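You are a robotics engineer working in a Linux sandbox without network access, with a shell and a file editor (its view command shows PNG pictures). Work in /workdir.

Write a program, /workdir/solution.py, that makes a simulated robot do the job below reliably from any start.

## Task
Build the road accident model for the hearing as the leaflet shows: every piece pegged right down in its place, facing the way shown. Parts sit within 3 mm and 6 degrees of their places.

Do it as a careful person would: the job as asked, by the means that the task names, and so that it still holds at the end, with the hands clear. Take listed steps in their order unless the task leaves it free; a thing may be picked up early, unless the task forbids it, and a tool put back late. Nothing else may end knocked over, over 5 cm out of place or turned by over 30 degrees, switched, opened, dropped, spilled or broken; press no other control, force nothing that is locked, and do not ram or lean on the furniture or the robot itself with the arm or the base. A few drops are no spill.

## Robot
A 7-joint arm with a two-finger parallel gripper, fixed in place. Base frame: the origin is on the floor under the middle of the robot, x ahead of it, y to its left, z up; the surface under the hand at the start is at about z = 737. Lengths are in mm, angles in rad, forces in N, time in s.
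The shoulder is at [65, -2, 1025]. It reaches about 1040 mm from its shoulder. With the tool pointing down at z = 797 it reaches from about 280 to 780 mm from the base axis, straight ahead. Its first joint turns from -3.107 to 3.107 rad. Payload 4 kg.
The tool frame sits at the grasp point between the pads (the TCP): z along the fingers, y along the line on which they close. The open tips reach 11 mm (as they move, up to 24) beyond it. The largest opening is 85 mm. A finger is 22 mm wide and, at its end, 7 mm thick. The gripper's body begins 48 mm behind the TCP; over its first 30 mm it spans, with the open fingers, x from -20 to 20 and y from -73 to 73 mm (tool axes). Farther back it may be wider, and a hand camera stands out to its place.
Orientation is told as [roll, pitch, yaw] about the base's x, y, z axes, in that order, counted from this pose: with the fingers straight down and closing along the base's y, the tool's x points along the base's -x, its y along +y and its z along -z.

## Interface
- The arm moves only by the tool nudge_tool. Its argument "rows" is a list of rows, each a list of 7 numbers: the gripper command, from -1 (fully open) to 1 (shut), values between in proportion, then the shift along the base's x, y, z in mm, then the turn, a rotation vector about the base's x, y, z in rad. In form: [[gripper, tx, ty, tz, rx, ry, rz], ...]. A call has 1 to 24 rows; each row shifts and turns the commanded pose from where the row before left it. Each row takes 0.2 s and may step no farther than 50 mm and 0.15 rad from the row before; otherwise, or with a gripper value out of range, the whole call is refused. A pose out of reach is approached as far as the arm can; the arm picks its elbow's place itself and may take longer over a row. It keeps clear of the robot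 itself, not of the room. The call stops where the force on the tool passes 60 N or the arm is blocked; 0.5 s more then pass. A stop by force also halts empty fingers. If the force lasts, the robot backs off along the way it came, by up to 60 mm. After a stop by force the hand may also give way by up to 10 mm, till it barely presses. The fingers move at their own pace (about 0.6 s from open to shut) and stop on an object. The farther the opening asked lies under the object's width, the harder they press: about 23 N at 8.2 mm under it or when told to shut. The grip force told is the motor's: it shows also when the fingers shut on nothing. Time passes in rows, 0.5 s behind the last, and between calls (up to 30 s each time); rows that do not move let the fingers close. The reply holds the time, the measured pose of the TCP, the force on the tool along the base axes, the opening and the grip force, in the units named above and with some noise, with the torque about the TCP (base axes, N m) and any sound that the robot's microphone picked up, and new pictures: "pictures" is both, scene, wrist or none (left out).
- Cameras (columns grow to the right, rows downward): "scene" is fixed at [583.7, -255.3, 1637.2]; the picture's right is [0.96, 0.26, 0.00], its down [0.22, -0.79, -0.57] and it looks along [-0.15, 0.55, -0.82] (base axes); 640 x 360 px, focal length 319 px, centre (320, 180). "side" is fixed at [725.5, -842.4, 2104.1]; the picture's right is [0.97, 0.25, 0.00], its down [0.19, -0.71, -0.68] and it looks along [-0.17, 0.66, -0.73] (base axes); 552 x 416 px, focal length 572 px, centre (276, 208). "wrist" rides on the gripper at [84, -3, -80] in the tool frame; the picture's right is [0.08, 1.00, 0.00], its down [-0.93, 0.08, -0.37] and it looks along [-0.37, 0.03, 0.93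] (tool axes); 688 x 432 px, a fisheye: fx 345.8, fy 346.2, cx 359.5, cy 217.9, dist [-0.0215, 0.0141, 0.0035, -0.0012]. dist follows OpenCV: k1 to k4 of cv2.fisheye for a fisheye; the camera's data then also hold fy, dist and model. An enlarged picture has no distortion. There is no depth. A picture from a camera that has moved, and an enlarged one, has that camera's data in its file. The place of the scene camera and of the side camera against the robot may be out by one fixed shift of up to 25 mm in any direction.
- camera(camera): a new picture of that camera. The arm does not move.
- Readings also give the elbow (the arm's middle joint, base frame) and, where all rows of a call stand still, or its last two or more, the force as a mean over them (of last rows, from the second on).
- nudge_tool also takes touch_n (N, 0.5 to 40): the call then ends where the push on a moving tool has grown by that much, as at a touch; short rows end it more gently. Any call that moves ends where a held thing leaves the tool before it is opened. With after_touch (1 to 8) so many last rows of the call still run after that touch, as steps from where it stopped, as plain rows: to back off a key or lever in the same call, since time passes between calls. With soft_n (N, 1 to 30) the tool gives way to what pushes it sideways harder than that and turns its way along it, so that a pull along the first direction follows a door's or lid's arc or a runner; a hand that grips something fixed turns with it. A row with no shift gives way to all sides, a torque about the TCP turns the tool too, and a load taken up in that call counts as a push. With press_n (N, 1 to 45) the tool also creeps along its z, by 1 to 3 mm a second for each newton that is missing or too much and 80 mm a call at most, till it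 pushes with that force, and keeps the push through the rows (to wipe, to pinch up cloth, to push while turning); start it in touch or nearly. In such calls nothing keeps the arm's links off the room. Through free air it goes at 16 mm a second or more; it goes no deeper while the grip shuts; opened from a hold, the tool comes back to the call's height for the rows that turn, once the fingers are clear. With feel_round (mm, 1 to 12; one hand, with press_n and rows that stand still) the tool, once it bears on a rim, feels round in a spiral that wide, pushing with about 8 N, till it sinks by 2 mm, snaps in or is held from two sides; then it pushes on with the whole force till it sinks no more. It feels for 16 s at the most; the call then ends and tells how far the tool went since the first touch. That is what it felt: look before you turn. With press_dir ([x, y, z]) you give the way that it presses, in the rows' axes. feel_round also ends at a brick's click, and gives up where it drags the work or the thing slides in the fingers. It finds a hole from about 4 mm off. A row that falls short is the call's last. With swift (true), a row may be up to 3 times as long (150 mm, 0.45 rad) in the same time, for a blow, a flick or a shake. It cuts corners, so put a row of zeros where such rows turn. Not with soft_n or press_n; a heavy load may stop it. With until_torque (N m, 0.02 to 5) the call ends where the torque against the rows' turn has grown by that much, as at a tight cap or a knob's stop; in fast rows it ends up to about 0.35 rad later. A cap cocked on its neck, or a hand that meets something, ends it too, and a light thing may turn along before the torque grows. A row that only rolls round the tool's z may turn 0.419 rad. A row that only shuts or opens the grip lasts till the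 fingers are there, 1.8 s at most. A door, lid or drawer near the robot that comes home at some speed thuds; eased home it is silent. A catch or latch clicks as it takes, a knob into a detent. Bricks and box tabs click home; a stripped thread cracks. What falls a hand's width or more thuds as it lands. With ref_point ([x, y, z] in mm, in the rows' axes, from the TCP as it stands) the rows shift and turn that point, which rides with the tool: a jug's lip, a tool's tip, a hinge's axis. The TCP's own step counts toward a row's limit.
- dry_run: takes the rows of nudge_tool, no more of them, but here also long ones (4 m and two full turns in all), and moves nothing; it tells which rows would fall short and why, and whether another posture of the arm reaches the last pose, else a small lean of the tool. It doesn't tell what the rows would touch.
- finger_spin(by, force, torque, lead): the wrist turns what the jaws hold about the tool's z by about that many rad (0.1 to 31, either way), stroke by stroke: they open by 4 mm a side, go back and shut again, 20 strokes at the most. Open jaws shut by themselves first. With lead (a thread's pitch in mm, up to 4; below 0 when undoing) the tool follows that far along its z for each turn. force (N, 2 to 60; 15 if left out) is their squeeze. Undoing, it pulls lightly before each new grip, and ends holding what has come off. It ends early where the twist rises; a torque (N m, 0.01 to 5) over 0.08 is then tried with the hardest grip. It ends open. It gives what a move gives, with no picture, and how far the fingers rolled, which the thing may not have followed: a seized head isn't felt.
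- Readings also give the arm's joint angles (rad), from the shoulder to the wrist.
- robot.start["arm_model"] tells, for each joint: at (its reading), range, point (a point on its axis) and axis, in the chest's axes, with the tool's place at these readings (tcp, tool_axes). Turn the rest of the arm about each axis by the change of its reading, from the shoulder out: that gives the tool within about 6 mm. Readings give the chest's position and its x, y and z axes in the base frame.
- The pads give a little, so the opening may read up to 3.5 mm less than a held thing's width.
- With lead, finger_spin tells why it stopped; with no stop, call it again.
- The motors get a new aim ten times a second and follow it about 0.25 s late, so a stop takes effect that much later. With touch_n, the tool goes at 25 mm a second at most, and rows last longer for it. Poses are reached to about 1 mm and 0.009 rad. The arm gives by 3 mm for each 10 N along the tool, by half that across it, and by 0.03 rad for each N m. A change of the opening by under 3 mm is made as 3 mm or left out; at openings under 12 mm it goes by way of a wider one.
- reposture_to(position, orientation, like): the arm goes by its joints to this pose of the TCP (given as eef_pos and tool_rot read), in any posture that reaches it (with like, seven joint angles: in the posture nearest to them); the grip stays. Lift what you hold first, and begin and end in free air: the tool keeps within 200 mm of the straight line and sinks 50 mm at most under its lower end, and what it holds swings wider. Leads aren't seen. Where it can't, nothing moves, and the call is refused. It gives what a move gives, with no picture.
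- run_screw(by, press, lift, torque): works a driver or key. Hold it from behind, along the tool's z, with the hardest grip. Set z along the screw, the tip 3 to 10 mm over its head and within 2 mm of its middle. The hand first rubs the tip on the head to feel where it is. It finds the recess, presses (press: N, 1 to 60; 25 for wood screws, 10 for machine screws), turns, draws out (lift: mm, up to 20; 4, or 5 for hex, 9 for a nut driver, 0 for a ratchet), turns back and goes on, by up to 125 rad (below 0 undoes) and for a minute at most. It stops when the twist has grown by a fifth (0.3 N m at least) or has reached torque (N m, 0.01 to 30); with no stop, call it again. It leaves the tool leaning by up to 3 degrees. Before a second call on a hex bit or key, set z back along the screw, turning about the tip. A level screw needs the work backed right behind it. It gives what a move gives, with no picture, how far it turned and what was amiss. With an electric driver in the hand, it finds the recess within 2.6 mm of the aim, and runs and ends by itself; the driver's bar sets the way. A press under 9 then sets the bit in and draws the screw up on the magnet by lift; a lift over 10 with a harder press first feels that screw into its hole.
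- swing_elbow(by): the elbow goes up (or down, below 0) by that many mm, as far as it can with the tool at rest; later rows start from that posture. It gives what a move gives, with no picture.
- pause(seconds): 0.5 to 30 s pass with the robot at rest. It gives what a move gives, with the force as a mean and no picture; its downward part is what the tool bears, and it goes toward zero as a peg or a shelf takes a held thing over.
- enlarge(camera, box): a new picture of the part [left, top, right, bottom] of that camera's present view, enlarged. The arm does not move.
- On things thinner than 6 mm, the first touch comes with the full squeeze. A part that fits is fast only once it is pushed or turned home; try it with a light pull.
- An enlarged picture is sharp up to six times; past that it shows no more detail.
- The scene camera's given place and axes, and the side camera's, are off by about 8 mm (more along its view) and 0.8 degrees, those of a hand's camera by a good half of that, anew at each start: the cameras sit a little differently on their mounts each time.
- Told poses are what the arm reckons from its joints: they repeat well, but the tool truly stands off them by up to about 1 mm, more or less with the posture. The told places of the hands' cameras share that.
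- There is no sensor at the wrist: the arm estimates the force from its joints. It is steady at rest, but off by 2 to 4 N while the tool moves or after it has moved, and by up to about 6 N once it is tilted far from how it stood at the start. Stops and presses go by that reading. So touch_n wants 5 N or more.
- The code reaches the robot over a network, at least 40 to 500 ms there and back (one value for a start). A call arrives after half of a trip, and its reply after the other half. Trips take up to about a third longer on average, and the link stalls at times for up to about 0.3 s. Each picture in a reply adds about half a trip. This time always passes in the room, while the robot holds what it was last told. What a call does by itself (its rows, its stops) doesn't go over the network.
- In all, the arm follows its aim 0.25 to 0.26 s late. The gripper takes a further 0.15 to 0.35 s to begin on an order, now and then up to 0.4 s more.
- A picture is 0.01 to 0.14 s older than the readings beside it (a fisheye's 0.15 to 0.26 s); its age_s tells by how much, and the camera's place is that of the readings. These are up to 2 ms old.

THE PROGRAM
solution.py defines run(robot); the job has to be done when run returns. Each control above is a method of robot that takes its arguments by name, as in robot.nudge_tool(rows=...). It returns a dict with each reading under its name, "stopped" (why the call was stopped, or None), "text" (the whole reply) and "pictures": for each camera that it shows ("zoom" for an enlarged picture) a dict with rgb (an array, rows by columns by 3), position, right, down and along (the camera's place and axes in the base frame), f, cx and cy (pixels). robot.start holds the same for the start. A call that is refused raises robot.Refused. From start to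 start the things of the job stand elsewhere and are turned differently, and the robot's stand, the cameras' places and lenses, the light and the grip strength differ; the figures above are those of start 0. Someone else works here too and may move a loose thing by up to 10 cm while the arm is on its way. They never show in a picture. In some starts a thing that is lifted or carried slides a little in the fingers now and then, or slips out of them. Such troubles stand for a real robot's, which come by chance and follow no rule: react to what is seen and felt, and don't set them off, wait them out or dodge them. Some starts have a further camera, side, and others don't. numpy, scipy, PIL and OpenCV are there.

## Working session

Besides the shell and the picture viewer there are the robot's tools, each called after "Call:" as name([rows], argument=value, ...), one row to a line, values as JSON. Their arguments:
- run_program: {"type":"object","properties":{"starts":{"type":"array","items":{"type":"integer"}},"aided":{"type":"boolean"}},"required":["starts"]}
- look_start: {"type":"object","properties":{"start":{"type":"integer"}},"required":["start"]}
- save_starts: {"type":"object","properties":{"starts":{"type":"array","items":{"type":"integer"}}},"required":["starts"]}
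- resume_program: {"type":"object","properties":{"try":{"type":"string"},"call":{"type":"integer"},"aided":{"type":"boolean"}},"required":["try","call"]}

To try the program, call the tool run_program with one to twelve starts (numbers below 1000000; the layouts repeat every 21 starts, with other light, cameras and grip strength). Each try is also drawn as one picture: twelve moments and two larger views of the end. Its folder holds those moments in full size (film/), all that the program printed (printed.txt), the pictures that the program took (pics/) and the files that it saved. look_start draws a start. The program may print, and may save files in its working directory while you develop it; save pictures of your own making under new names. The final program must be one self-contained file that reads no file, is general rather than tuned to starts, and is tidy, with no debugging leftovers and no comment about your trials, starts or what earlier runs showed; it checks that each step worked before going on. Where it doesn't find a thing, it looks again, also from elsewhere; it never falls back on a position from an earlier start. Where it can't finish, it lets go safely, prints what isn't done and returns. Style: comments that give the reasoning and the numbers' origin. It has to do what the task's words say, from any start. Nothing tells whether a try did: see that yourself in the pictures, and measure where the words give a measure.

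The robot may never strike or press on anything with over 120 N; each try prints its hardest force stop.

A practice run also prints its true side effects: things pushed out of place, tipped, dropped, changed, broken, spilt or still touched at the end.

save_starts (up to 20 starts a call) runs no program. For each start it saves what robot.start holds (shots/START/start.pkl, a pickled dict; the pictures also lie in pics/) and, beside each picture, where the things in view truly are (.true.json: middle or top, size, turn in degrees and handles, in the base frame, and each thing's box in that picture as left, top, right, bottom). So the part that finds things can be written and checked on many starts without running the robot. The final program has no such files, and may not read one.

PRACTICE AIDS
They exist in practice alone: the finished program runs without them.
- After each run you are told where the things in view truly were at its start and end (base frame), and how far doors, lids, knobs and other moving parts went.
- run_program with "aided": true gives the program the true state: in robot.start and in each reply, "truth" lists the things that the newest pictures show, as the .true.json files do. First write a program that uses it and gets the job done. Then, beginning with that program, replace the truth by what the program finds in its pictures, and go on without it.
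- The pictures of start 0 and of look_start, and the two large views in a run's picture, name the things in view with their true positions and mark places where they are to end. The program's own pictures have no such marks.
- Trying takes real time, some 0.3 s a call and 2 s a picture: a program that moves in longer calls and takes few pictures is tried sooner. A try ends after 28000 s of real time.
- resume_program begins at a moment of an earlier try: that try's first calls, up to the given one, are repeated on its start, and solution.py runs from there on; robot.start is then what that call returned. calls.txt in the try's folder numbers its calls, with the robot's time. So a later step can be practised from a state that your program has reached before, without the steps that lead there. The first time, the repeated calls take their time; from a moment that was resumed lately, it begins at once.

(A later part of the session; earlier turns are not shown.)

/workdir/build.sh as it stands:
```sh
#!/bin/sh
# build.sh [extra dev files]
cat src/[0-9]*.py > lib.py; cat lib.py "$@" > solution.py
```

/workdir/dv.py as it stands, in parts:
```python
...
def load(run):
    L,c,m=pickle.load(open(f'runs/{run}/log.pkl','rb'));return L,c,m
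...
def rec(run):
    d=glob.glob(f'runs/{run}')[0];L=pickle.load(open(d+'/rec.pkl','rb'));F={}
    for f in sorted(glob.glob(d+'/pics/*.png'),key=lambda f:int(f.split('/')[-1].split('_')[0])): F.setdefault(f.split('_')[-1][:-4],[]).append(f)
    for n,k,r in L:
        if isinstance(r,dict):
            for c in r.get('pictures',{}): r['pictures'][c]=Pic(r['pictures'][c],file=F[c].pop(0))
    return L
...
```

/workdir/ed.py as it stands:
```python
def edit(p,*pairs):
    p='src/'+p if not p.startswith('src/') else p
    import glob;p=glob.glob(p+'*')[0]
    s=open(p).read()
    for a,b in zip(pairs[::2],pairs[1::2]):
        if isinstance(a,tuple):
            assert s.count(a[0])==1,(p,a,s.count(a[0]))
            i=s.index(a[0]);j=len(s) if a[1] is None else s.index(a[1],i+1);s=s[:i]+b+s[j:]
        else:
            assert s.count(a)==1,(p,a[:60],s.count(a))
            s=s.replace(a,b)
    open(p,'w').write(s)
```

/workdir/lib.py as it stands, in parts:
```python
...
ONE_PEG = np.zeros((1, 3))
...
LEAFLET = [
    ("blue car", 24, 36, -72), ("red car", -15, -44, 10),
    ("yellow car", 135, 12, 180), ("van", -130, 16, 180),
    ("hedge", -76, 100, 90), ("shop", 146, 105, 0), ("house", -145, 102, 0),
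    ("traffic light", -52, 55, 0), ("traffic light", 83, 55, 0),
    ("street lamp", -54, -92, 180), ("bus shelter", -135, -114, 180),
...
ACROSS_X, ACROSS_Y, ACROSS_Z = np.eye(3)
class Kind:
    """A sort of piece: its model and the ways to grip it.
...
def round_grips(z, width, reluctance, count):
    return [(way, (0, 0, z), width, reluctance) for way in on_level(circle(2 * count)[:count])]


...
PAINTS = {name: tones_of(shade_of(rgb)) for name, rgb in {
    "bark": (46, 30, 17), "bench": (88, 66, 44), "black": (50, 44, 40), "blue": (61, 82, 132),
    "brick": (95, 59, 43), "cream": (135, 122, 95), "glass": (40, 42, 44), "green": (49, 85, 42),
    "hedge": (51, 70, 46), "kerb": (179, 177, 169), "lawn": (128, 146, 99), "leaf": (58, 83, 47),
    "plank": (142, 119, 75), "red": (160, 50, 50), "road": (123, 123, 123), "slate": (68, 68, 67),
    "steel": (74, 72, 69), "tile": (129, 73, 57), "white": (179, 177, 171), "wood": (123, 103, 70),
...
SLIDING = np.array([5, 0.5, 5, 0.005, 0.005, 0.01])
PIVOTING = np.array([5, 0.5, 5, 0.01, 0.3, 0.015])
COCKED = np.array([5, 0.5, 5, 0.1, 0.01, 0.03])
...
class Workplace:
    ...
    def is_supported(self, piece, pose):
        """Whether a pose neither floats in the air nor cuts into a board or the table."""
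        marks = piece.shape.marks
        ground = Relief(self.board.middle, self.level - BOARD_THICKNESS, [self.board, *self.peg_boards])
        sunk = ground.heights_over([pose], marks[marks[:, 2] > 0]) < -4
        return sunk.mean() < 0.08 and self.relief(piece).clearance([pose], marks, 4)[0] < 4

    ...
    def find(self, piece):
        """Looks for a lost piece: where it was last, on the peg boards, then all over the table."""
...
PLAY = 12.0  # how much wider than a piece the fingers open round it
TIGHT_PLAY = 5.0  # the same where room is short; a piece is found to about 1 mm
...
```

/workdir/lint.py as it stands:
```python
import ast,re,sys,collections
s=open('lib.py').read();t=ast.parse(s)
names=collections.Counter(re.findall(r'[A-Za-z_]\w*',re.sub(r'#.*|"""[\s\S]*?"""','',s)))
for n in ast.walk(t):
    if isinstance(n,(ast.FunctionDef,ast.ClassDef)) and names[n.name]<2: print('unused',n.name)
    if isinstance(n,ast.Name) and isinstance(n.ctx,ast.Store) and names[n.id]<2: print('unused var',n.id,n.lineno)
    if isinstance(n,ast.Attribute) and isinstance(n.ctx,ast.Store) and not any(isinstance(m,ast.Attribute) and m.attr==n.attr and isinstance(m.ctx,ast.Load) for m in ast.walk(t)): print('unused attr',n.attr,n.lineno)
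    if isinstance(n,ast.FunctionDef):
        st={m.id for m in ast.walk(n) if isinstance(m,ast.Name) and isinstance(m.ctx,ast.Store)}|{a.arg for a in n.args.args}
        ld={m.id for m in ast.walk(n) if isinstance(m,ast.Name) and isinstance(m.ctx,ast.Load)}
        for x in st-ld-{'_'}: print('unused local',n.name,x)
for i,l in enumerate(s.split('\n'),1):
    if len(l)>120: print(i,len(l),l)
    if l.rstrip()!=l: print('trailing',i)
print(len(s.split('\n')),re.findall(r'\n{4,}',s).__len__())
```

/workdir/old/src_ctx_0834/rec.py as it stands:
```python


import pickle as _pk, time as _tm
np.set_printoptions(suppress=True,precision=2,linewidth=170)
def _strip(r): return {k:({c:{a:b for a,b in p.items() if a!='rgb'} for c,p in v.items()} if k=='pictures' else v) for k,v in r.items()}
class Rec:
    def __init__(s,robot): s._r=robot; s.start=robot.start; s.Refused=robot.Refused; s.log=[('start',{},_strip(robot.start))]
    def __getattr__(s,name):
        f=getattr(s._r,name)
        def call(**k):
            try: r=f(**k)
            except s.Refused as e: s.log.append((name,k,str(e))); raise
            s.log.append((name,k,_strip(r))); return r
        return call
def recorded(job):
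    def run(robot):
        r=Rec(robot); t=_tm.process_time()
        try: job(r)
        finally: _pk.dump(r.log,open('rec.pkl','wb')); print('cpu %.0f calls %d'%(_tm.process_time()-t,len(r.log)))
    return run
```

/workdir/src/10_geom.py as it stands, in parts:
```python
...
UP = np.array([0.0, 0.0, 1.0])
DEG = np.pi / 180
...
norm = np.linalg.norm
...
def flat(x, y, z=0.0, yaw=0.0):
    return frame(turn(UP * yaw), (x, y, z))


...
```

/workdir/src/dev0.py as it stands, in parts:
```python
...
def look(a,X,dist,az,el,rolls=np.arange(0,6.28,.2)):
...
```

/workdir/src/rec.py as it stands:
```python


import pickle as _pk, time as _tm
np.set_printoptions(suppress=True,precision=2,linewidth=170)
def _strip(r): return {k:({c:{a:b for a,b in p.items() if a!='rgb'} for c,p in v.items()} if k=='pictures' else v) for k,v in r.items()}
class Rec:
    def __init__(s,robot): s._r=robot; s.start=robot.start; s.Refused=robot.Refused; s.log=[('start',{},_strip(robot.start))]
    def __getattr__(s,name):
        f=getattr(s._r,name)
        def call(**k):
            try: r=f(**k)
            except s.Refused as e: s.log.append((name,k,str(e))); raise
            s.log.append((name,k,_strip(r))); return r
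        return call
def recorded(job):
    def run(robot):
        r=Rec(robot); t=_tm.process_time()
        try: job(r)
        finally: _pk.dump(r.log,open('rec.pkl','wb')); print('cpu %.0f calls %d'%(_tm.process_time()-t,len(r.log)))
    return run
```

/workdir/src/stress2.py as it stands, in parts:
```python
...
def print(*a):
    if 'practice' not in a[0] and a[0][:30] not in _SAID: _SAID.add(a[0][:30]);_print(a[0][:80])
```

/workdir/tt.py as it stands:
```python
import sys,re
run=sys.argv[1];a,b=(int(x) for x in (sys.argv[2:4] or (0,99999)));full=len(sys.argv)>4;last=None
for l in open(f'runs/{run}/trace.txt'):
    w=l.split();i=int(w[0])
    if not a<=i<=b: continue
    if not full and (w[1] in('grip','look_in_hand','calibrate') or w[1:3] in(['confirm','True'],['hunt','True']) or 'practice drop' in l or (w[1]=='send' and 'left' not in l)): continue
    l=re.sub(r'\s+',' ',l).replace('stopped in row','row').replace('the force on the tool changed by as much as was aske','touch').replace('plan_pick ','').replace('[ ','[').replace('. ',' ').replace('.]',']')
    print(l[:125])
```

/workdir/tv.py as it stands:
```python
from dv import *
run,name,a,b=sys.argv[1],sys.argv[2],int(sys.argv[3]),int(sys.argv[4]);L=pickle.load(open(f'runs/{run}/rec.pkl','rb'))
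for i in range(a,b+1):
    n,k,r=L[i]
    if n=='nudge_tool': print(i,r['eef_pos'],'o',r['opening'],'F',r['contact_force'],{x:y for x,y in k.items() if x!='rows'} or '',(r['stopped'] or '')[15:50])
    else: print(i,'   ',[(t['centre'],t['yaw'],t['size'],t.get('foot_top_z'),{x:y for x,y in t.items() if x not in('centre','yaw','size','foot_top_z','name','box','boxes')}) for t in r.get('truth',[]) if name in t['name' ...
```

```bash
cd /workdir && python - <<'E'
from ed import edit
edit('10_','import collections\n','''"""Builds the road accident model: takes each piece off its peg board and pegs it into the junction board.

The leaflet's plan is set down in LEAFLET. All things are found by matching solid models of them, by their
edges and colours, to pictures from the hand camera; the fixed cameras only tell where to look.

1. The junction board is found, and its holes serve to calibrate the hand camera.
2. The peg boards and the pieces on them are found.
3. In the leaflet's order, each piece is looked at again, gripped, measured in the hand together with the board,
   pressed home and checked. A piece that has been moved or has fallen is sought, and stood up by regrasping.
4. The whole model is inspected, and what is not in its place is done again.
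"""

import collections
''')
edit('55_','''    return Kind(parts, ONE_PEG, round_grips(56, 40, 0, 12) + round_grips(19, 8.4, 4, 6), tuple(np.arange(0, 360, 30) * DEG))
''','''    grips = round_grips(56, 40, 0, 12) + round_grips(19, 8.4, 4, 6)
    return Kind(parts, ONE_PEG, grips, tuple(np.arange(0, 360, 30) * DEG))
''')
edit('60_','''    return [np.float32(values) for values in (points, np.full(count, lengths.sum() / count), np.full(count, area / count),
                                              [PAINTS[shape.colours[part]] for part in parts[hits]])]
''','''    paints = [PAINTS[shape.colours[part]] for part in parts[hits]]
    return [np.float32(values) for values in (points, [lengths.sum() / count] * count, [area / count] * count, paints)]
''',
'''    for margin, freedom, axis, most in ((0.02, SLIDING, UP, 0), (0.06, PIVOTING, ACROSS_Y, 30), (0.06, COCKED, ACROSS_X, 10)):
''','''    changes = (0.02, SLIDING, UP, 0), (0.06, PIVOTING, ACROSS_Y, 30), (0.06, COCKED, ACROSS_X, 10)
    for margin, freedom, axis, most in changes:
''')
edit('70_','''        for roll, slant, distance in ((2.2, 0, 380), (1.1, 0.5, 280), (0, 0.3, 330), (-1.1, 0.5, 280), (-2.2, 0.1, 300)):
''','''        stances = (2.2, 0, 380), (1.1, 0.5, 280), (0, 0.3, 330), (-1.1, 0.5, 280), (-2.2, 0.1, 300)
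        for roll, slant, distance in stances:
''',
'''            return max([find for find in found if self.is_supported(piece, find[1])], key=first, default=(0, piece.pose))
''','''            supported = [find for find in found if self.is_supported(piece, find[1])]
            return max(supported, key=first, default=(0, piece.pose))
''')
edit('80_','''        return [stop._replace(release=plane @ stop.release, rest=plane @ stop.rest) for plane in planes for stop in stops]
''','''        return [stop._replace(release=plane @ stop.release, rest=plane @ stop.rest)
                for plane in planes for stop in stops]
''',
'''            for play, cost in ((PLAY, 0), (TIGHT_PLAY, 2))[:2 if abs(skew) < 5 * DEG else 1]:
''','''            skew_cost = dislike * abs(skew) + 50 * skew ** 2
            for play, cost in ((PLAY, 0), (TIGHT_PLAY, 2))[:2 if abs(skew) < 5 * DEG else 1]:
''',
'''play) + cost + dislike * abs(skew) + 50 * skew ** 2)''','''play) + cost + skew_cost)''')
edit('90_','''"""Pushes a piece along with the shut fingers; it weighs under 2 N, so 8 N mean that it has run into something."""''',
'''"""Pushes a piece with the shut fingers; it weighs under 2 N, so 8 N mean that it has run into something."""''')
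E
./build.sh src/rec.py src/trace.py; python lint.py; python -c "import lib"
```

```text
1917 0
```

Call:
run_program(starts=[323,329,335,320,330,334,324,327], aided=true)

```text
start 323: the program ran to its end; ended at 660 s after 344 calls; force stops 0; side effects: none; picture: runs/022_start323/film.png
truly, at the start (base frame, mm): junction board middle [466.0, 362.0, 743.0], turned -64.0 degrees; blue model car middle [637.0, 76.0, 761.0], turned -47.0 degrees; model van middle [186.0, 559.0, 768.0], turned 114.0 degrees; model hedge middle [259.0, 591.0, 765.0], turned 114.0 degrees; model shop middle [329.0, 622.0, 773.0], turned -66.0 degrees; model traffic light middle [130.0, 635.0, 784.0], turned -172.0 degrees; model street lamp middle [195.0, 664.0, 799.0], turned -66.0 degrees; model tree middle [277.0, 699.0, 788.0], turned 99.0 degrees; yellow model car middle [697.0, 129.0, 761.0], turned -48.0 degrees; red model car middle [112.0, 527.0, 761.0], turned 114.0 degrees; model bus shelter middle [757.0, 182.0, 770.0], turned 132.0 degrees; model house middle [817.0, 235.0, 780.0], turned 132.0 degrees; model traffic light middle [743.0, 47.0, 784.0], turned 120.0 degrees; model tree middle [803.0, 100.0, 788.0], turned 51.0 degrees; peg board middle [747.0, 133.0, 743.0], turned -48.0 degrees
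truly, at the end (base frame, mm): junction board middle [466.0, 362.0, 743.0], turned -64.0 degrees; blue model car middle [509.0, 356.0, 761.0], turned -136.0 degrees; model van middle [425.0, 486.0, 768.0], turned 116.0 degrees; model hedge middle [524.0, 474.0, 765.0], turned -155.0 degrees; model shop middle [621.0, 275.0, 773.0], turned -64.0 degrees; model traffic light middle [494.0, 433.0, 784.0], turned -65.0 degrees; model street lamp middle [368.0, 375.0, 799.0], turned 115.0 degrees; model tree middle [410.0, 216.0, 788.0], turned -51.0 degrees; yellow model car middle [536.0, 246.0, 761.0], turned 115.0 degrees; red model car middle [420.0, 357.0, 761.0], turned -54.0 degrees; model bus shelter middle [306.0, 435.0, 770.0], turned 116.0 degrees; model house middle [496.0, 537.0, 780.0], turned -65.0 degrees; model traffic light middle [552.0, 311.0, 784.0], turned -65.0 degrees; model tree middle [436.0, 162.0, 788.0], turned 86.0 degrees; peg board middle [210.0, 602.0, 743.0], turned -66.0 degrees; leaflet middle [713.0, 598.0, 866.0], turned -34.0 degrees
The model is built.
cpu 106 calls 345

start 329: the program ran to its end; ended at 701 s after 349 calls; force stops 0; side effects: none; picture: runs/022_start329/film.png
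truly, at the start (base frame, mm): junction board middle [439.0, 355.0, 745.0], turned -55.0 degrees; blue model car middle [714.0, 158.0, 763.0], turned 138.0 degrees; model van middle [144.0, 568.0, 770.0], turned 110.0 degrees; model hedge middle [220.0, 595.0, 767.0], turned 110.0 degrees; model shop middle [292.0, 621.0, 775.0], turned -70.0 degrees; model traffic light middle [95.0, 648.0, 786.0], turned 6.0 degrees; model street lamp middle [161.0, 672.0, 801.0], turned -70.0 degrees; model tree middle [245.0, 702.0, 790.0], turned 84.0 degrees; yellow model car middle [69.0, 541.0, 763.0], turned -71.0 degrees; red model car middle [660.0, 99.0, 763.0], turned 138.0 degrees; model bus shelter middle [768.0, 218.0, 772.0], turned 138.0 degrees; model house middle [822.0, 277.0, 782.0], turned 138.0 degrees; model traffic light middle [769.0, 82.0, 786.0], turned 50.0 degrees; model tree middle [823.0, 141.0, 790.0], turned -17.0 degrees
truly, at the end (base frame, mm): junction board middle [439.0, 355.0, 745.0], turned -55.0 degrees; blue model car middle [482.0, 356.0, 763.0], turned -128.0 degrees; model van middle [378.0, 470.0, 770.0], turned 125.0 degrees; model hedge middle [477.0, 474.0, 767.0], turned -145.0 degrees; model shop middle [606.0, 293.0, 775.0], turned -55.0 degrees; model traffic light middle [455.0, 429.0, 786.0], turned -55.0 degrees; model street lamp middle [340.0, 351.0, 801.0], turned 125.0 degrees; model tree middle [407.0, 201.0, 790.0], turned 80.0 degrees; yellow model car middle [526.0, 251.0, 763.0], turned 125.0 degrees; red model car middle [394.0, 342.0, 763.0], turned -45.0 degrees; model bus shelter middle [268.0, 400.0, 772.0], turned 125.0 degrees; model house middle [440.0, 532.0, 782.0], turned -55.0 degrees; model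 traffic light middle [532.0, 318.0, 786.0], turned -55.0 degrees; model tree middle [441.0, 152.0, 790.0], turned 110.0 degrees; peg board middle [172.0, 610.0, 745.0], turned -70.0 degrees
The model is built.
cpu 111 calls 350

start 335: the program ran to its end; ended at 702 s after 367 calls; force stops 0; side effects: none; picture: runs/022_start335/film.png
truly, at the start (base frame, mm): junction board middle [490.0, 364.0, 759.0], turned -47.0 degrees; blue model car middle [636.0, 78.0, 777.0], turned 132.0 degrees; model van middle [219.0, 499.0, 784.0], turned 136.0 degrees; model hedge middle [275.0, 557.0, 781.0], turned 136.0 degrees; model shop middle [327.0, 612.0, 789.0], turned -44.0 degrees; model traffic light middle [139.0, 547.0, 800.0], turned -26.0 degrees; model street lamp middle [188.0, 599.0, 815.0], turned -44.0 degrees; model tree middle [249.0, 663.0, 804.0], turned 102.0 degrees; yellow model car middle [696.0, 131.0, 777.0], turned 132.0 degrees; red model car middle [164.0, 441.0, 777.0], turned -43.0 degrees; model bus shelter middle [756.0, 185.0, 786.0], turned 132.0 degrees; model house middle [815.0, 238.0, 796.0], turned 132.0 degrees; model traffic light middle [742.0, 49.0, 800.0], turned -52.0 degrees; model tree middle [802.0, 103.0, 804.0], turned 171.0 degrees; peg board middle [225.0, 548.0, 759.0], turned -44.0 degrees
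truly, at the end (base frame, mm): junction board middle [490.0, 364.0, 759.0], turned -47.0 degrees; blue model car middle [533.0, 370.0, 777.0], turned -119.0 degrees; model van middle [414.0, 470.0, 784.0], turned 133.0 degrees; model hedge middle [512.0, 487.0, 781.0], turned -137.0 degrees; model shop middle [664.0, 326.0, 789.0], turned -47.0 degrees; model traffic light middle [587.0, 340.0, 800.0], turned -47.0 degrees; model street lamp middle [393.0, 347.0, 815.0], turned 133.0 degrees; model tree middle [521.0, 163.0, 804.0], turned -80.0 degrees; yellow model car middle [591.0, 273.0, 777.0], turned 133.0 degrees; red model car middle [448.0, 345.0, 777.0], turned -37.0 degrees; model bus shelter middle [315.0, 385.0, 786.0], turned 133.0 degrees; model house middle [466.0, 539.0, 796.0], turned -47.0 degrees; model traffic light middle [495.0, 439.0, 800.0], turned -47.0 degrees; model tree middle [480.0, 207.0, 804.0], turned 89.0 degrees; peg board middle [225.0, 548.0, 759.0], turned -44.0 degrees; leaflet middle [680.0, 630.0, 882.0], turned -50.0 degrees
blue car: stopped in row 16: the held thing left the tool; the commanded pose is now the measured one
The model is built.
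cpu 138 calls 368

start 320: the program ran to its end; ended at 878 s after 362 calls; force stops 0; side effects: none; picture: runs/022_start320/film.png
truly, at the start (base frame, mm): junction board middle [471.0, 406.0, 741.0], turned -49.0 degrees; blue model car middle [131.0, 523.0, 759.0], turned 132.0 degrees; model van middle [190.0, 577.0, 766.0], turned 132.0 degrees; model hedge middle [249.0, 631.0, 763.0], turned 132.0 degrees; model shop middle [305.0, 683.0, 771.0], turned -48.0 degrees; model traffic light middle [113.0, 631.0, 782.0], turned -110.0 degrees; model street lamp middle [165.0, 679.0, 797.0], turned -48.0 degrees; model tree middle [231.0, 739.0, 786.0], turned -9.0 degrees; yellow model car middle [704.0, 107.0, 759.0], turned 127.0 degrees; red model car middle [640.0, 59.0, 759.0], turned 126.0 degrees; model bus shelter middle [767.0, 156.0, 768.0], turned 127.0 degrees; model house middle [831.0, 204.0, 778.0], turned 127.0 degrees; model traffic light middle [743.0, 22.0, 782.0], turned 33.0 degrees; model tree middle [807.0, 70.0, 786.0], turned -170.0 degrees; peg board middle [199.0, 626.0, 741.0], turned -48.0 degrees
truly, at the end (base frame, mm): junction board middle [471.0, 405.0, 741.0], turned -48.0 degrees; blue model car middle [514.0, 411.0, 759.0], turned -120.0 degrees; model van middle [396.0, 513.0, 766.0], turned 132.0 degrees; model hedge middle [495.0, 528.0, 763.0], turned -138.0 degrees; model shop middle [644.0, 363.0, 771.0], turned -48.0 degrees; model traffic light middle [567.0, 380.0, 782.0], turned -48.0 degrees; model street lamp middle [373.0, 390.0, 797.0], turned 132.0 degrees; model tree middle [497.0, 203.0, 786.0], turned -180.0 degrees; yellow model car middle [569.0, 312.0, 759.0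], turned 132.0 degrees; red model car middle [428.0, 387.0, 759.0], turned -38.0 degrees; model bus shelter middle [296.0, 430.0, 768.0], turned 132.0 degrees; model house middle [450.0, 581.0, 778.0], turned -48.0 degrees; model traffic light middle [478.0, 480.0, 782.0], turned -48.0 degrees; model tree middle [458.0, 249.0, 786.0], turned -109.0 degrees; leaflet middle [735.0, 572.0, 865.0], turned -50.0 degrees
The model is built.
cpu 104 calls 363

start 330: the program ran to its end; ended at 722 s after 392 calls; force stops 0; side effects: none; picture: runs/022_start330/film.png
truly, at the start (base frame, mm): junction board middle [473.0, 382.0, 759.0], turned -35.0 degrees; blue model car middle [155.0, 440.0, 777.0], turned 142.0 degrees; model van middle [205.0, 503.0, 784.0], turned 142.0 degrees; model hedge middle [255.0, 565.0, 781.0], turned 142.0 degrees; model shop middle [303.0, 625.0, 789.0], turned -38.0 degrees; model traffic light middle [121.0, 544.0, 800.0], turned 148.0 degrees; model street lamp middle [165.0, 600.0, 815.0], turned -35.0 degrees; model tree middle [220.0, 670.0, 804.0], turned -151.0 degrees; yellow model car middle [694.0, 197.0, 777.0], turned 136.0 degrees; red model car middle [637.0, 140.0, 777.0], turned 135.0 degrees; model bus shelter middle [750.0, 254.0, 786.0], turned 135.0 degrees; model house middle [806.0, 311.0, 796.0], turned 135.0 degrees; model traffic light middle [745.0, 118.0, 800.0], turned -37.0 degrees; model tree middle [801.0, 175.0, 804.0], turned 100.0 degrees
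truly, at the end (base frame, mm): junction board middle [473.0, 382.0, 759.0], turned -35.0 degrees; blue model car middle [514.0, 398.0, 777.0], turned -107.0 degrees; model van middle [376.0, 470.0, 784.0], turned 145.0 degrees; model hedge middle [469.0, 508.0, 781.0], turned -125.0 degrees; model shop middle [651.0, 382.0, 789.0], turned -35.0 degrees; model traffic light middle [573.0, 380.0, 800.0], turned -35.0 degrees; model street lamp middle [381.0, 346.0, 815.0], turned 145.0 degrees; model tree middle [546.0, 193.0, 804.0], turned 27.0 degrees; yellow model car middle [591.0, 314.0, 777.0], turned 145.0 degrees; red model car middle [436.0, 355.0, 777.0], turned -25.0 degrees; model bus shelter middle [298.0, 367.0, 786.0], turned 145.0 degrees; model house middle [414.0, 549.0, 796.0], turned -35.0 degrees; model traffic light middle [462.0, 458.0, 800.0], turned -35.0 degrees; model tree middle [496.0, 227.0, 804.0], turned 129.0 degrees; peg board middle [207.0, 553.0, 759.0], turned -38.0 degrees; leaflet middle [641.0, 618.0, 882.0], turned -34.0 degrees
red car: stopped in row 4: the held thing left the tool; the commanded pose is now the measured one
The model is built.
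cpu 146 calls 393

start 334: the program ran to its end; ended at 649 s after 363 calls; force stops 0; side effects: none; picture: runs/022_start334/film.png
truly, at the start (base frame, mm): junction board middle [482.0, 329.0, 744.0], turned -51.0 degrees; blue model car middle [236.0, 475.0, 762.0], turned -48.0 degrees; model van middle [294.0, 530.0, 769.0], turned 133.0 degrees; model hedge middle [353.0, 585.0, 766.0], turned 133.0 degrees; model shop middle [408.0, 637.0, 774.0], turned -46.0 degrees; model traffic light middle [217.0, 583.0, 785.0], turned -103.0 degrees; model street lamp middle [269.0, 632.0, 800.0], turned -47.0 degrees; model tree middle [333.0, 693.0, 789.0], turned 86.0 degrees; yellow model car middle [717.0, 86.0, 762.0], turned -57.0 degrees; red model car middle [650.0, 42.0, 762.0], turned -57.0 degrees; model bus shelter middle [784.0, 129.0, 771.0], turned 123.0 degrees; model house middle [851.0, 173.0, 781.0], turned 123.0 degrees; model traffic light middle [750.0, -2.0, 785.0], turned 135.0 degrees; model tree middle [818.0, 41.0, 789.0], turned -27.0 degrees; peg board middle [767.0, 82.0, 744.0], turned -57.0 degrees
truly, at the end (base frame, mm): junction board middle [482.0, 329.0, 744.0], turned -51.0 degrees; blue model car middle [525.0, 334.0, 762.0], turned -123.0 degrees; model van middle [412.0, 440.0, 769.0], turned 129.0 degrees; model hedge middle [511.0, 451.0, 766.0], turned -141.0 degrees; model shop middle [653.0, 281.0, 774.0], turned -51.0 degrees; model traffic light middle [491.0, 404.0, 785.0], turned -50.0 degrees; model street lamp middle [384.0, 319.0, 800.0], turned 130.0 degrees; model tree middle [462.0, 174.0, 789.0], turned -127.0 degrees; yellow model car middle [577.0, 233.0, 762.0],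 turned 129.0 degrees; red model car middle [438.0, 314.0, 762.0], turned -41.0 degrees; model bus shelter middle [308.0, 361.0, 771.0], turned 130.0 degrees; model house middle [469.0, 506.0, 781.0], turned -50.0 degrees; model traffic light middle [577.0, 300.0, 785.0], turned -51.0 degrees; model tree middle [501.0, 128.0, 789.0], turned -112.0 degrees; peg board middle [767.0, 82.0, 744.0], turned -57.0 degrees
The model is built.
cpu 108 calls 364

start 324: the program ran to its end; ended at 904 s after 396 calls; force stops 0; side effects: none; picture: runs/022_start324/film.png
truly, at the start (base frame, mm): junction board middle [521.0, 396.0, 746.0], turned -26.0 degrees; blue model car middle [830.0, 228.0, 765.0], turned -58.0 degrees; model van middle [762.0, 186.0, 772.0], turned -58.0 degrees; model hedge middle [694.0, 144.0, 768.0], turned -58.0 degrees; model shop middle [629.0, 104.0, 776.0], turned 121.0 degrees; model traffic light middle [827.0, 119.0, 788.0], turned -131.0 degrees; model street lamp middle [767.0, 81.0, 803.0], turned 122.0 degrees; model tree middle [691.0, 34.0, 791.0], turned 108.0 degrees; yellow model car middle [286.0, 573.0, 765.0], turned -30.0 degrees; red model car middle [326.0, 642.0, 765.0], turned -30.0 degrees; model bus shelter middle [246.0, 503.0, 774.0], turned -30.0 degrees; model house middle [206.0, 434.0, 783.0], turned 151.0 degrees; model traffic light middle [216.0, 636.0, 788.0], turned 121.0 degrees; model tree middle [176.0, 566.0, 791.0], turned 170.0 degrees; peg board middle [743.0, 140.0, 746.0], turned 122.0 degrees
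truly, at the end (base frame, mm): junction board middle [520.0, 396.0, 746.0], turned -26.0 degrees; blue model car middle [558.0, 418.0, 765.0], turned -98.0 degrees; model van middle [411.0, 468.0, 772.0], turned 154.0 degrees; model hedge middle [496.0, 520.0, 768.0], turned -116.0 degrees; model shop middle [696.0, 423.0, 776.0], turned -26.0 degrees; model traffic light middle [619.0, 409.0, 788.0], turned -26.0 degrees; model street lamp middle [435.0, 346.0, 803.0], turned 153.0 degrees; model tree middle [621.0, 220.0, 791.0], turned 142.0 degrees; yellow model car middle [647.0, 348.0, 765.0], turned 154.0 degrees; red model car middle [488.0, 363.0, 765.0], turned -16.0 degrees; model bus shelter middle [349.0, 353.0, 774.0], turned 154.0 degrees; model house middle [435.0, 552.0, 783.0], turned -26.0 degrees; model traffic light middle [498.0, 468.0, 788.0], turned -29.0 degrees; model tree middle [568.0, 246.0, 791.0], turned -24.0 degrees; peg board middle [240.0, 553.0, 746.0], turned 150.0 degrees; leaflet middle [698.0, 624.0, 870.0], turned -40.0 degrees
shop: stopped in row 7: the held thing left the tool; the commanded pose is now the measured one
The model is built.
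cpu 176 calls 397

start 327: the program ran to its end; ended at 743 s after 342 calls; force stops 0; side effects: none; picture: runs/022_start327/film.png
truly, at the start (base frame, mm): junction board middle [469.0, 324.0, 745.0], turned -60.0 degrees; blue model car middle [643.0, 17.0, 764.0], turned -52.0 degrees; model van middle [295.0, 563.0, 771.0], turned -46.0 degrees; model hedge middle [353.0, 618.0, 767.0], turned 134.0 degrees; model shop middle [408.0, 671.0, 775.0], turned -46.0 degrees; model traffic light middle [217.0, 616.0, 787.0], turned 66.0 degrees; model street lamp middle [269.0, 665.0, 802.0], turned -46.0 degrees; model tree middle [333.0, 726.0, 790.0], turned 46.0 degrees; yellow model car middle [237.0, 508.0, 764.0], turned -46.0 degrees; red model car middle [705.0, 67.0, 764.0], turned 129.0 degrees; model bus shelter middle [767.0, 118.0, 773.0], turned 129.0 degrees; model house middle [829.0, 168.0, 782.0], turned 129.0 degrees; model traffic light middle [747.0, -17.0, 787.0], turned 113.0 degrees; model tree middle [810.0, 34.0, 790.0], turned -33.0 degrees
truly, at the end (base frame, mm): junction board middle [469.0, 324.0, 745.0], turned -60.0 degrees; blue model car middle [512.0, 322.0, 764.0], turned -132.0 degrees; model van middle [417.0, 444.0, 771.0], turned 120.0 degrees; model hedge middle [517.0, 440.0, 767.0], turned -150.0 degrees; model shop middle [630.0, 248.0, 775.0], turned -60.0 degrees; model traffic light middle [491.0, 396.0, 787.0], turned -60.0 degrees; model street lamp middle [370.0, 329.0, 802.0], turned 120.0 degrees; model tree middle [425.0, 173.0, 790.0], turned -108.0 degrees; yellow model car middle [547.0, 213.0, 764.0], turned 121.0 degrees; red model car middle [423.0, 315.0, 764.0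], turned -50.0 degrees; model bus shelter middle [302.0, 383.0, 773.0], turned 120.0 degrees; model house middle [484.0, 500.0, 782.0], turned -60.0 degrees; model traffic light middle [558.0, 280.0, 787.0], turned -60.0 degrees; model tree middle [455.0, 121.0, 790.0], turned -59.0 degrees; peg board middle [755.0, 69.0, 745.0], turned -51.0 degrees
The model is built.
cpu 101 calls 343
```

```bash
cd /workdir; python chk.py 022; cat chk.py; ls runs/022_start324; python tt.py 022_start324 | grep -i -A4 "traffic" | head -30
```

```text
022_start320 OK [1.9 0.  0.  0. ] n363
022_start323 BAD tree d1.0 a0 z17 tilt1 [ 2.3  1.  17.   1. ] n345
022_start324 OK [1. 3. 0. 0.] n397
022_start327 OK [1.2 1.  0.  0. ] n343
022_start329 OK [1. 1. 0. 0.] n350
022_start330 OK [1.4 0.  0.  0. ] n393
022_start334 BAD tree d1.6 a-0 z15 tilt1 [ 1.6  1.  15.   1. ] n364
022_start335 OK [1. 0. 0. 0.] n368
from dv import *
# end state of aided runs against the leaflet (truth has 1 mm / 1 degree steps)
def check(T):
    b=[t for t in T if t['name']=='junction board'][0];top=b['foot_top_z'][1];bad=[];rows=[]
    for name,x,y,f in LEAFLET:
        c=[t for t in T if t['name'].replace('model ','')==name]
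        G=flat(*b['centre'][:2],0,b['yaw']*DEG)@flat(x,y,0,f*DEG)@flat(0,-{'shop':3.5,'street lamp':9}.get(name,0))
        if not c: bad.append(name+' unseen');continue
        t=min(c,key=lambda t:norm(t['centre'][:2]-G[:2,3]));d=norm(t['centre'][:2]-G[:2,3]);per={'tree':1e-6,'hedge':180}.get(name,360)
        a=(t['yaw']-b['yaw']-f+per/2)%per-per/2;z=t['foot_top_z'][0]-top+10;rows.append((d,abs(a),abs(z),t['tilt']))
        if d>3.2 or abs(a)>3 or abs(z)>1 or t['tilt']>2: bad.append(f"{name} d{d:.1f} a{a:.0f} z{z:.0f} tilt{t['tilt']}")
    return ('OK ' if not bad else 'BAD '+'; '.join(bad)+' ')+str(np.max(rows,0).round(1))
if __name__=='__main__':
    for d in sorted(glob.glob(f'runs/{sys.argv[1]}*')):
        L=pickle.load(open(d+'/rec.pkl','rb'));T=[]
        for n,k,r in L[::-1][:14]:
            if isinstance(r,dict): T+=[t for t in r.get('truth',[]) if not any(u['name']==t['name'] and norm(np.subtract(u['centre'],t['centre']))<15 for u in T)]
        print(d[5:],check(T) if T else 'no truth',f"n{len(L)}")
calls.txt
cases.pkl
film
film.png
pics
printed.txt
rec.pkl
solution.py
trace.txt
243 == traffic light w14.0/26 lean 0>0 skew 0 to [-52 55] 
267 == traffic light w14.0/26 lean 24>24 skew 0 to [83 55] 
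291 == street lamp w12.0/24 lean 6>6 skew 0 to [-54 -92] 
314 == bus shelter w28/40 lean 0>0 skew 0 to [-135 -114] 
336 == tree w40.0/52 lean 0>0 skew 0 to [108 -114] 
360 == tree w40.0/52 lean 0>0 skew 0 to [168 -114] 
```

```bash
cd /workdir && sed -i 's/L\[::-1\]\[:14\]/L[::-1][:9]/' chk.py; python chk.py 022; python tt.py 022_start324 243 267 f; python tv.py 022_start324 "traffic" 243 267 | cut -c1-230; tail -1 runs/022_start324/trace.txt
```

```text
022_start320 OK [1.9 0.  0.  0. ] n363
022_start323 OK [2.3 1.  0.  0. ] n345
022_start324 OK [1. 3. 0. 0.] n397
022_start327 OK [1.2 1.  0.  0. ] n343
022_start329 OK [1. 1. 0. 0.] n350
022_start330 OK [1.4 0.  0.  0. ] n393
022_start334 OK [2.3 1.  0.  0. ] n364
022_start335 OK [1. 0. 0. 0.] n368
243 confirm True 0.85 [-0.9 0.2 -1.4][-0.1 -0 -0.3] 
243 == traffic light w14.0/26 lean 0>0 skew 0 to [-52 55] 
247 confirm True 0.92 [216 636 755] yaw 120 u 
250 confirm True 0.94 [216 636 755] yaw 120 u 
252 grip 13.9 F[-1.2 -0.4 1.9] 
259 look_in_hand 0.77/0.78 slid [0 0 -0] -0.0 at [1.2 0.7 28.7][-0.1 -0.3 -0.1] 
261 look_in_hand 0.77/0.77 slid [0 0 0] -0.0 at [0.4 0.2 15.7][-0 -0.3 -0.1] 
263 send row 10: the force on the tool changed by as much as was ask z827.7 o13.9 ['touch_n'] 
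264 look_in_hand 0.76/0.75 slid [0 0 -0] -0.0 at [-0.3 -0.2 -0.5][-0.1 -0.3 -0.1] 
267 confirm True 0.87 [-0.1 0 -0.3][-0 0.1 -0.4] 
267 == traffic light w14.0/26 lean 24>24 skew 0 to [83 55] 
243     [([829.0, 119.0, 788.0], -131.0, [16.0, 16.0, 85.0], [745.0, 830.0], {'tilt': 0}), ([216.0, 636.0, 788.0], 121.0, [16.0, 16.0, 85.0], [745.0, 830.0], {'tilt': 0})]
244 [434.4, 551.6, 911.9] o 85.1 F [-0.7, -0.6, -0.9]  
245 [262.1, 621.3, 916.8] o 85.1 F [-0.7, 0.1, 1.2]  
246 [217.9, 638.6, 917.7] o 85.1 F [0.7, -1.7, 0.4]  
247     [([829.0, 119.0, 788.0], -131.0, [16.0, 16.0, 85.0], [745.0, 830.0], {'tilt': 0}), ([216.0, 636.0, 788.0], 121.0, [16.0, 16.0, 85.0], [745.0, 830.0], {'tilt': 0})]
248 [216.8, 635.8, 911.9] o 26.1 F [-0.5, -0.2, -0.6]  
249 [215.6, 635.4, 866.6] o 26.1 F [-0.4, -0.6, 3.8] {'touch_n': 15} 
250     [([829.0, 119.0, 788.0], -131.0, [16.0, 16.0, 85.0], [745.0, 830.0], {'tilt': 0}), ([216.0, 636.0, 788.0], 121.0, [16.0, 16.0, 85.0], [745.0, 830.0], {'tilt': 0})]
251 [216.0, 636.3, 827.1] o 26.1 F [-1.2, -0.4, 1.6] {'touch_n': 15} 
252 [216.0, 636.4, 827.6] o 13.9 F [-1.2, -0.4, 1.9]  
253 [216.2, 636.9, 841.5] o 13.9 F [-1.1, -0.4, -0.5]  
254 [216.5, 637.0, 855.8] o 13.9 F [-0.5, -0.8, 0.2]  
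255 [215.7, 636.4, 921.8] o 13.9 F [-0.6, -1.3, -1.4]  
256 [497.5, 467.5, 921.3] o 13.9 F [-0.6, -0.5, 0.9]  
257     [([829.0, 119.0, 788.0], -131.0, [16.0, 16.0, 85.0], [745.0, 830.0], {'tilt': 0}), ([498.0, 468.0, 882.0], -27.0, [16.0, 16.0, 85.0], [839.0, 925.0], {'tilt': 0})]
258 [499.8, 468.4, 856.5] o 13.9 F [-0.3, -3.1, 3.0] {'touch_n': 15} 
259     [([829.0, 119.0, 788.0], -131.0, [16.0, 16.0, 85.0], [745.0, 830.0], {'tilt': 0}), ([500.0, 469.0, 817.0], -27.0, [16.0, 16.0, 85.0], [775.0, 860.0], {'tilt': 0})]
260 [499.1, 468.6, 844.0] o 13.9 F [-1.5, 0.2, 1.7] {'touch_n': 15} 
261     [([829.0, 119.0, 788.0], -131.0, [16.0, 16.0, 85.0], [745.0, 830.0], {'tilt': 0}), ([500.0, 469.0, 804.0], -27.0, [16.0, 16.0, 85.0], [762.0, 847.0], {'tilt': 0})]
262 [497.9, 468.6, 843.5] o 13.9 F [-0.6, 0.1, 1.2]  
263 [497.7, 468.5, 827.7] o 13.9 F [-1.6, -0.2, 4.0] {'touch_n': 8} 10: the force on the tool changed b
264     [([829.0, 119.0, 788.0], -131.0, [16.0, 16.0, 85.0], [745.0, 830.0], {'tilt': 0}), ([499.0, 469.0, 788.0], -27.0, [16.0, 16.0, 85.0], [745.0, 831.0], {'tilt': 0})]
265 [497.8, 468.5, 827.7] o 26.1 F [-1.6, -0.3, 3.9]  
266 [497.6, 468.3, 867.7] o 26.1 F [0.9, 1.3, 1.4]  
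267     [([829.0, 119.0, 788.0], -131.0, [16.0, 16.0, 85.0], [745.0, 830.0], {'tilt': 0}), ([499.0, 468.0, 788.0], -27.0, [16.0, 16.0, 85.0], [745.0, 830.0], {'tilt': 0})]
395 inspect blu:0.0 red:0.0 yel:0.0 van:0.0 hed:0.0 sho:0.0 hou:0.9 tra:2.0 tra:2.1 str:1.7 bus:1.8 tre:2.1 tre:2.4
```

```bash
cd /workdir && cat > t26.py <<'E'
from dv import *
# yaw of single-peg pieces after placement
for d in sorted(glob.glob('runs/01[2-6]*/rec.pkl')+glob.glob('runs/02[2-9]*/rec.pkl')):
    L=pickle.load(open(d,'rb'));H={}
    for i,(n,k,r) in enumerate(L):
        T=r.get('truth',[]) if isinstance(r,dict) else []
        b=[t for t in T if t['name']=='junction board']
        if not b: continue
        b=b[0]
        for j,(name,x,y,f) in enumerate(LEAFLET[7:10]):
            G=flat(*b['centre'][:2],0,b['yaw']*DEG)@flat(x,y,0,f*DEG)@flat(0,-{'street lamp':9}.get(name,0))
            for t in T:
                if name in t['name'] and norm(t['centre'][:2]-G[:2,3])<4 and abs(t['foot_top_z'][0]-b['foot_top_z'][1]+10)<2:
                    a=int((t['yaw']-b['yaw']-f+180)%360-180)
                    h=H.setdefault(j,[])
                    if not h or h[-1]!=a: h.append(a)
    if H: print(d[5:-8],H)
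E
python t26.py
```

```text
012_start100 {0: [-1], 1: [-1, 0, 2], 2: [-1, -2]}
012_start101 {0: [0], 1: [0]}
012_start102 {0: [4]}
012_start103 {0: [0], 1: [-120, 0]}
012_start105 {0: [1], 1: [0], 2: [0]}
015_start106 {0: [-1], 1: [-1], 2: [-1]}
015_start107 {0: [0], 1: [0], 2: [-1]}
015_start108 {0: [0], 1: [0], 2: [0]}
015_start109 {0: [0], 1: [0]}
016_start200 {0: [1], 1: [0], 2: [0]}
016_start201 {0: [0], 1: [0], 2: [-1, 0]}
016_start202 {0: [1, 0], 1: [1], 2: [1]}
016_start203 {0: [0], 1: [0], 2: [0]}
016_start204 {0: [-1], 1: [-1], 2: [0]}
016_start205 {0: [-1], 1: [-2, -1], 2: [-1]}
016_start206 {0: [0], 1: [0], 2: [0]}
016_start207 {0: [0], 1: [-1], 2: [-1]}
016_start208 {0: [1], 1: [1], 2: [1]}
016_start209 {0: [0], 1: [0], 2: [0]}
022_start320 {0: [0], 1: [0], 2: [0]}
022_start323 {0: [-1], 1: [-1], 2: [-1]}
022_start324 {0: [-1, -3], 1: [0], 2: [-1]}
022_start327 {0: [0], 1: [0], 2: [0]}
022_start329 {0: [0], 1: [0], 2: [0]}
022_start330 {0: [0], 1: [0], 2: [0]}
022_start334 {0: [1], 1: [0], 2: [1]}
022_start335 {0: [0], 1: [0], 2: [0]}
```

```bash
cd /workdir && cat cs.py; python - <<'E'
from dv import *
L=pickle.load(open('runs/022_start324/rec.pkl','rb'))
for i in range(267,len(L)):
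    n,k,r=L[i]
    T=[t for t in r.get('truth',[]) if 'traffic' in t['name'] and abs(t['centre'][0]-499)<5]
    if T: print(i,T[0]['yaw'],end='; ')
E
python tt.py 022_start324 267 400 f | grep -v confirm | cut -c1-110
```

```text
from dv import *
import types
class Cases:
    def __init__(s,run):
        s.run=run;s.L=rec(run);s.C,s.V=pickle.load(open(f'runs/{run}/cases.pkl','rb'))
        s.B=Builder(types.SimpleNamespace(start=s.L[0][2],Refused=KeyError));s.W=s.B.workplace
    def view(s,i):
        v=View(s.L[i][2]['pictures']['zoom']);v.__dict__.update(s.V[i]);return v
    def views(s,c):
        ix=[i for i in s.V if c['i0']<i<=c['i']] or [max(i for i in s.V if i<=c['i'])]
        return [s.view(i) for i in ix]
    def set(s,c):
        W=s.W;W.board.pose=c['board'];W.level=c['level'];W.peg_boards=[Thing(W.peg_board_shape,p) for p in c['trays']]
        for p,q in zip(W.pieces,c['poses']): p.pose=q;p.placed=False
        return W.pieces[c['k']]
    def truth(s,c,p,near):
        for i in range(c['i'],c['i']-8,-1):
            T=[t for t in s.L[i][2].get('truth',[]) if t['name'].replace('model ','')==p.name]
            if T and s.L[i][0]=='enlarge':
                t=min(T,key=lambda t:norm(t['centre']-near))
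                if norm(t['centre']-near)<60 or i<=c['i0']+2: return t
            if i<=c['i0']: break
def runs(pat='0*'): return [d.split('/')[1] for d in sorted(glob.glob(f'runs/{pat}/cases.pkl'))]
267 -27.0; 268 -27.0; 269 -27.0; 270 -27.0; 271 -27.0; 272 -27.0; 273 -27.0; 274 -27.0; 275 -27.0; 276 -27.0; 277 -27.0; 278 -27.0; 279 -27.0; 280 -27.0; 281 -27.0; 282 -27.0; 283 -27.0; 284 -27.0; 285 -27.0; 286 -27.0; 287 -27.0; 288 -27.0; 289 -27.0; 290 -27.0; 291 -27.0; 292 -27.0; 293 -27.0; 294 -27.0; 295 -27.0; 296 -27.0; 297 -27.0; 298 -27.0; 299 -27.0; 300 -27.0; 301 -27.0; 302 -27.0; 303 -27.0; 304 -27.0; 305 -27.0; 306 -27.0; 307 -27.0; 308 -27.0; 309 -27.0; 310 -27.0; 311 -27.0; 312 -27.0; 313 -27.0; 314 -27.0; 315 -27.0; 316 -27.0; 317 -27.0; 318 -27.0; 319 -27.0; 320 -27.0; 321 -27.0; 322 -27.0; 323 -27.0; 324 -27.0; 325 -27.0; 326 -27.0; 327 -27.0; 328 -27.0; 329 -27.0; 330 -27.0; 331 -27.0; 332 -27.0; 333 -27.0; 334 -27.0; 335 -27.0; 336 -27.0; 337 -27.0; 338 -27.0; 339 -27.0; 340 -27.0; 341 -27.0; 342 -27.0; 343 -27.0; 344 -27.0; 345 -27.0; 346 -27.0; 347 -27.0; 348 -27.0; 349 -27.0; 350 -27.0; 351 -27.0; 352 -27.0; 353 -27.0; 354 -27.0; 355 -27.0; 356 -27.0; 357 -29.0; 358 -29.0; 359 -29.0; 360 -29.0; 361 -29.0; 362 -29.0; 363 -29.0; 364 -29.0; 365 -29.0; 366 -29.0; 367 -29.0; 368 -29.0; 369 -29.0; 370 -29.0; 371 -29.0; 372 -29.0; 373 -29.0; 374 -29.0; 375 -29.0; 376 -29.0; 377 -29.0; 378 -29.0; 379 -29.0; 380 -29.0; 381 -29.0; 382 -29.0; 383 -29.0; 384 -29.0; 385 -29.0; 386 -29.0; 387 -29.0; 388 -29.0; 389 -29.0; 390 -29.0; 391 -29.0; 392 -29.0; 393 -29.0; 394 -29.0; 395 -29.0; 396 -29.0; 267 == traffic light w14.0/26 lean 24>24 skew 0 to [83 55] 
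275 grip 13.9 F[-1.4 -2.3 1.2] 
283 look_in_hand 0.79/0.87 slid [0.1 0.8 0 ] 0.0 at [0.3 0.5 28.4][0.2 0.1 0 ] 
285 look_in_hand 0.78/0.86 slid [0 0 -0] -0.0 at [-1 -0.1 15.9][0.2 0.1 0 ] 
287 send row 10: the force on the tool changed by as much as was ask z827.2 o13.9 ['touch_n'] 
288 look_in_hand 0.77/0.83 slid [0 -0 0] -0.0 at [0 0.3 -0 ][0.2 0.1 0.1] 
291 == street lamp w12.0/24 lean 6>6 skew 0 to [-54 -92] 
299 grip 11.9 F[-1.7 -1.3 2 ] 
306 look_in_hand 0.72/0.87 slid [1 0.2 1.1] 0.0 at [-0.1 -0.4 25.9][0 -0.1 -0.1] 
308 look_in_hand 0.72/0.84 slid [-0 -0 0] 0.0 at [0.7 -0.1 16.5][0 -0.1 -0.2] 
310 send row 10: the force on the tool changed by as much as was ask z871.7 o11.9 ['touch_n'] 
311 look_in_hand 0.64/0.83 slid [-2.8 -0.5 2.5] -0.0 at [0.2 0.1 -2.2][-0.2 -0.2 -0.2] 
314 == bus shelter w28/40 lean 0>0 skew 0 to [-135 -114] 
321 grip 27.7 F[-2.4 0.5 2 ] 
328 look_in_hand 0.80/0.84 slid [-0.2 0.3 -0.1] 0.1 at [-0.5 -0.5 28.4][-0 0.2 -0.4] 
330 look_in_hand 0.79/0.79 slid [-0 -0 -0] -0.0 at [-0.5 -0.5 15.9][0.1 0.2 0.1] 
332 send row 10: the force on the tool changed by as much as was ask z812.5 o27.7 ['touch_n'] 
333 look_in_hand 0.81/0.79 slid [0 0 0] 0.0 at [-0 -0 -1.2][0.1 0.2 -0.1] 
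336 == tree w40.0/52 lean 0>0 skew 0 to [108 -114] 
344 grip 39.6 F[-1.7 0.1 4.2] 
352 look_in_hand 0.84/0.93 slid [0.5 0.5 -0.3] -0.2 at [-0.1 -0.8 27.7][0.5 0.2 -0.1] 
354 look_in_hand 0.82/0.92 slid [0 -0 0] 0.0 at [0.8 -0.6 15.5][0.1 -0.1 -0.1] 
357 look_in_hand 0.85/0.92 slid [-0 0 -0] 0.0 at [0.3 0.6 -1.2][-0 -0.1 -0.1] 
360 == tree w40.0/52 lean 0>0 skew 0 to [168 -114] 
368 grip 39.6 F[-0.8 -1.8 3.6] 
374 look_in_hand 0.82/0.83 slid [-0.1 0.3 -0.8] 0.0 at [0.5 0.1 28.8][0.1 -0.2 -0.1] 
376 look_in_hand 0.82/0.80 slid [0 0 0] -0.0 at [0.1 -0.2 14.8][-0.2 0.2 0.4] 
378 send row 9: touch z821.3 o39.6 ['touch_n'] 
379 look_in_hand 0.82/0.74 slid [0 0 0] -0.0 at [0.3 -0.2 -0.6][-0.2 0.2 0.4] 
395 examine house 0.91 [434 552 754] yaw -27 up [-0.01 -0 1 ] t175 
395 inspect blu:0.0 red:0.0 yel:0.0 van:0.0 hed:0.0 sho:0.0 hou:0.9 tra:2.0 tra:2.1 str:1.7 bus:1.8 tre:2.1 tr
```

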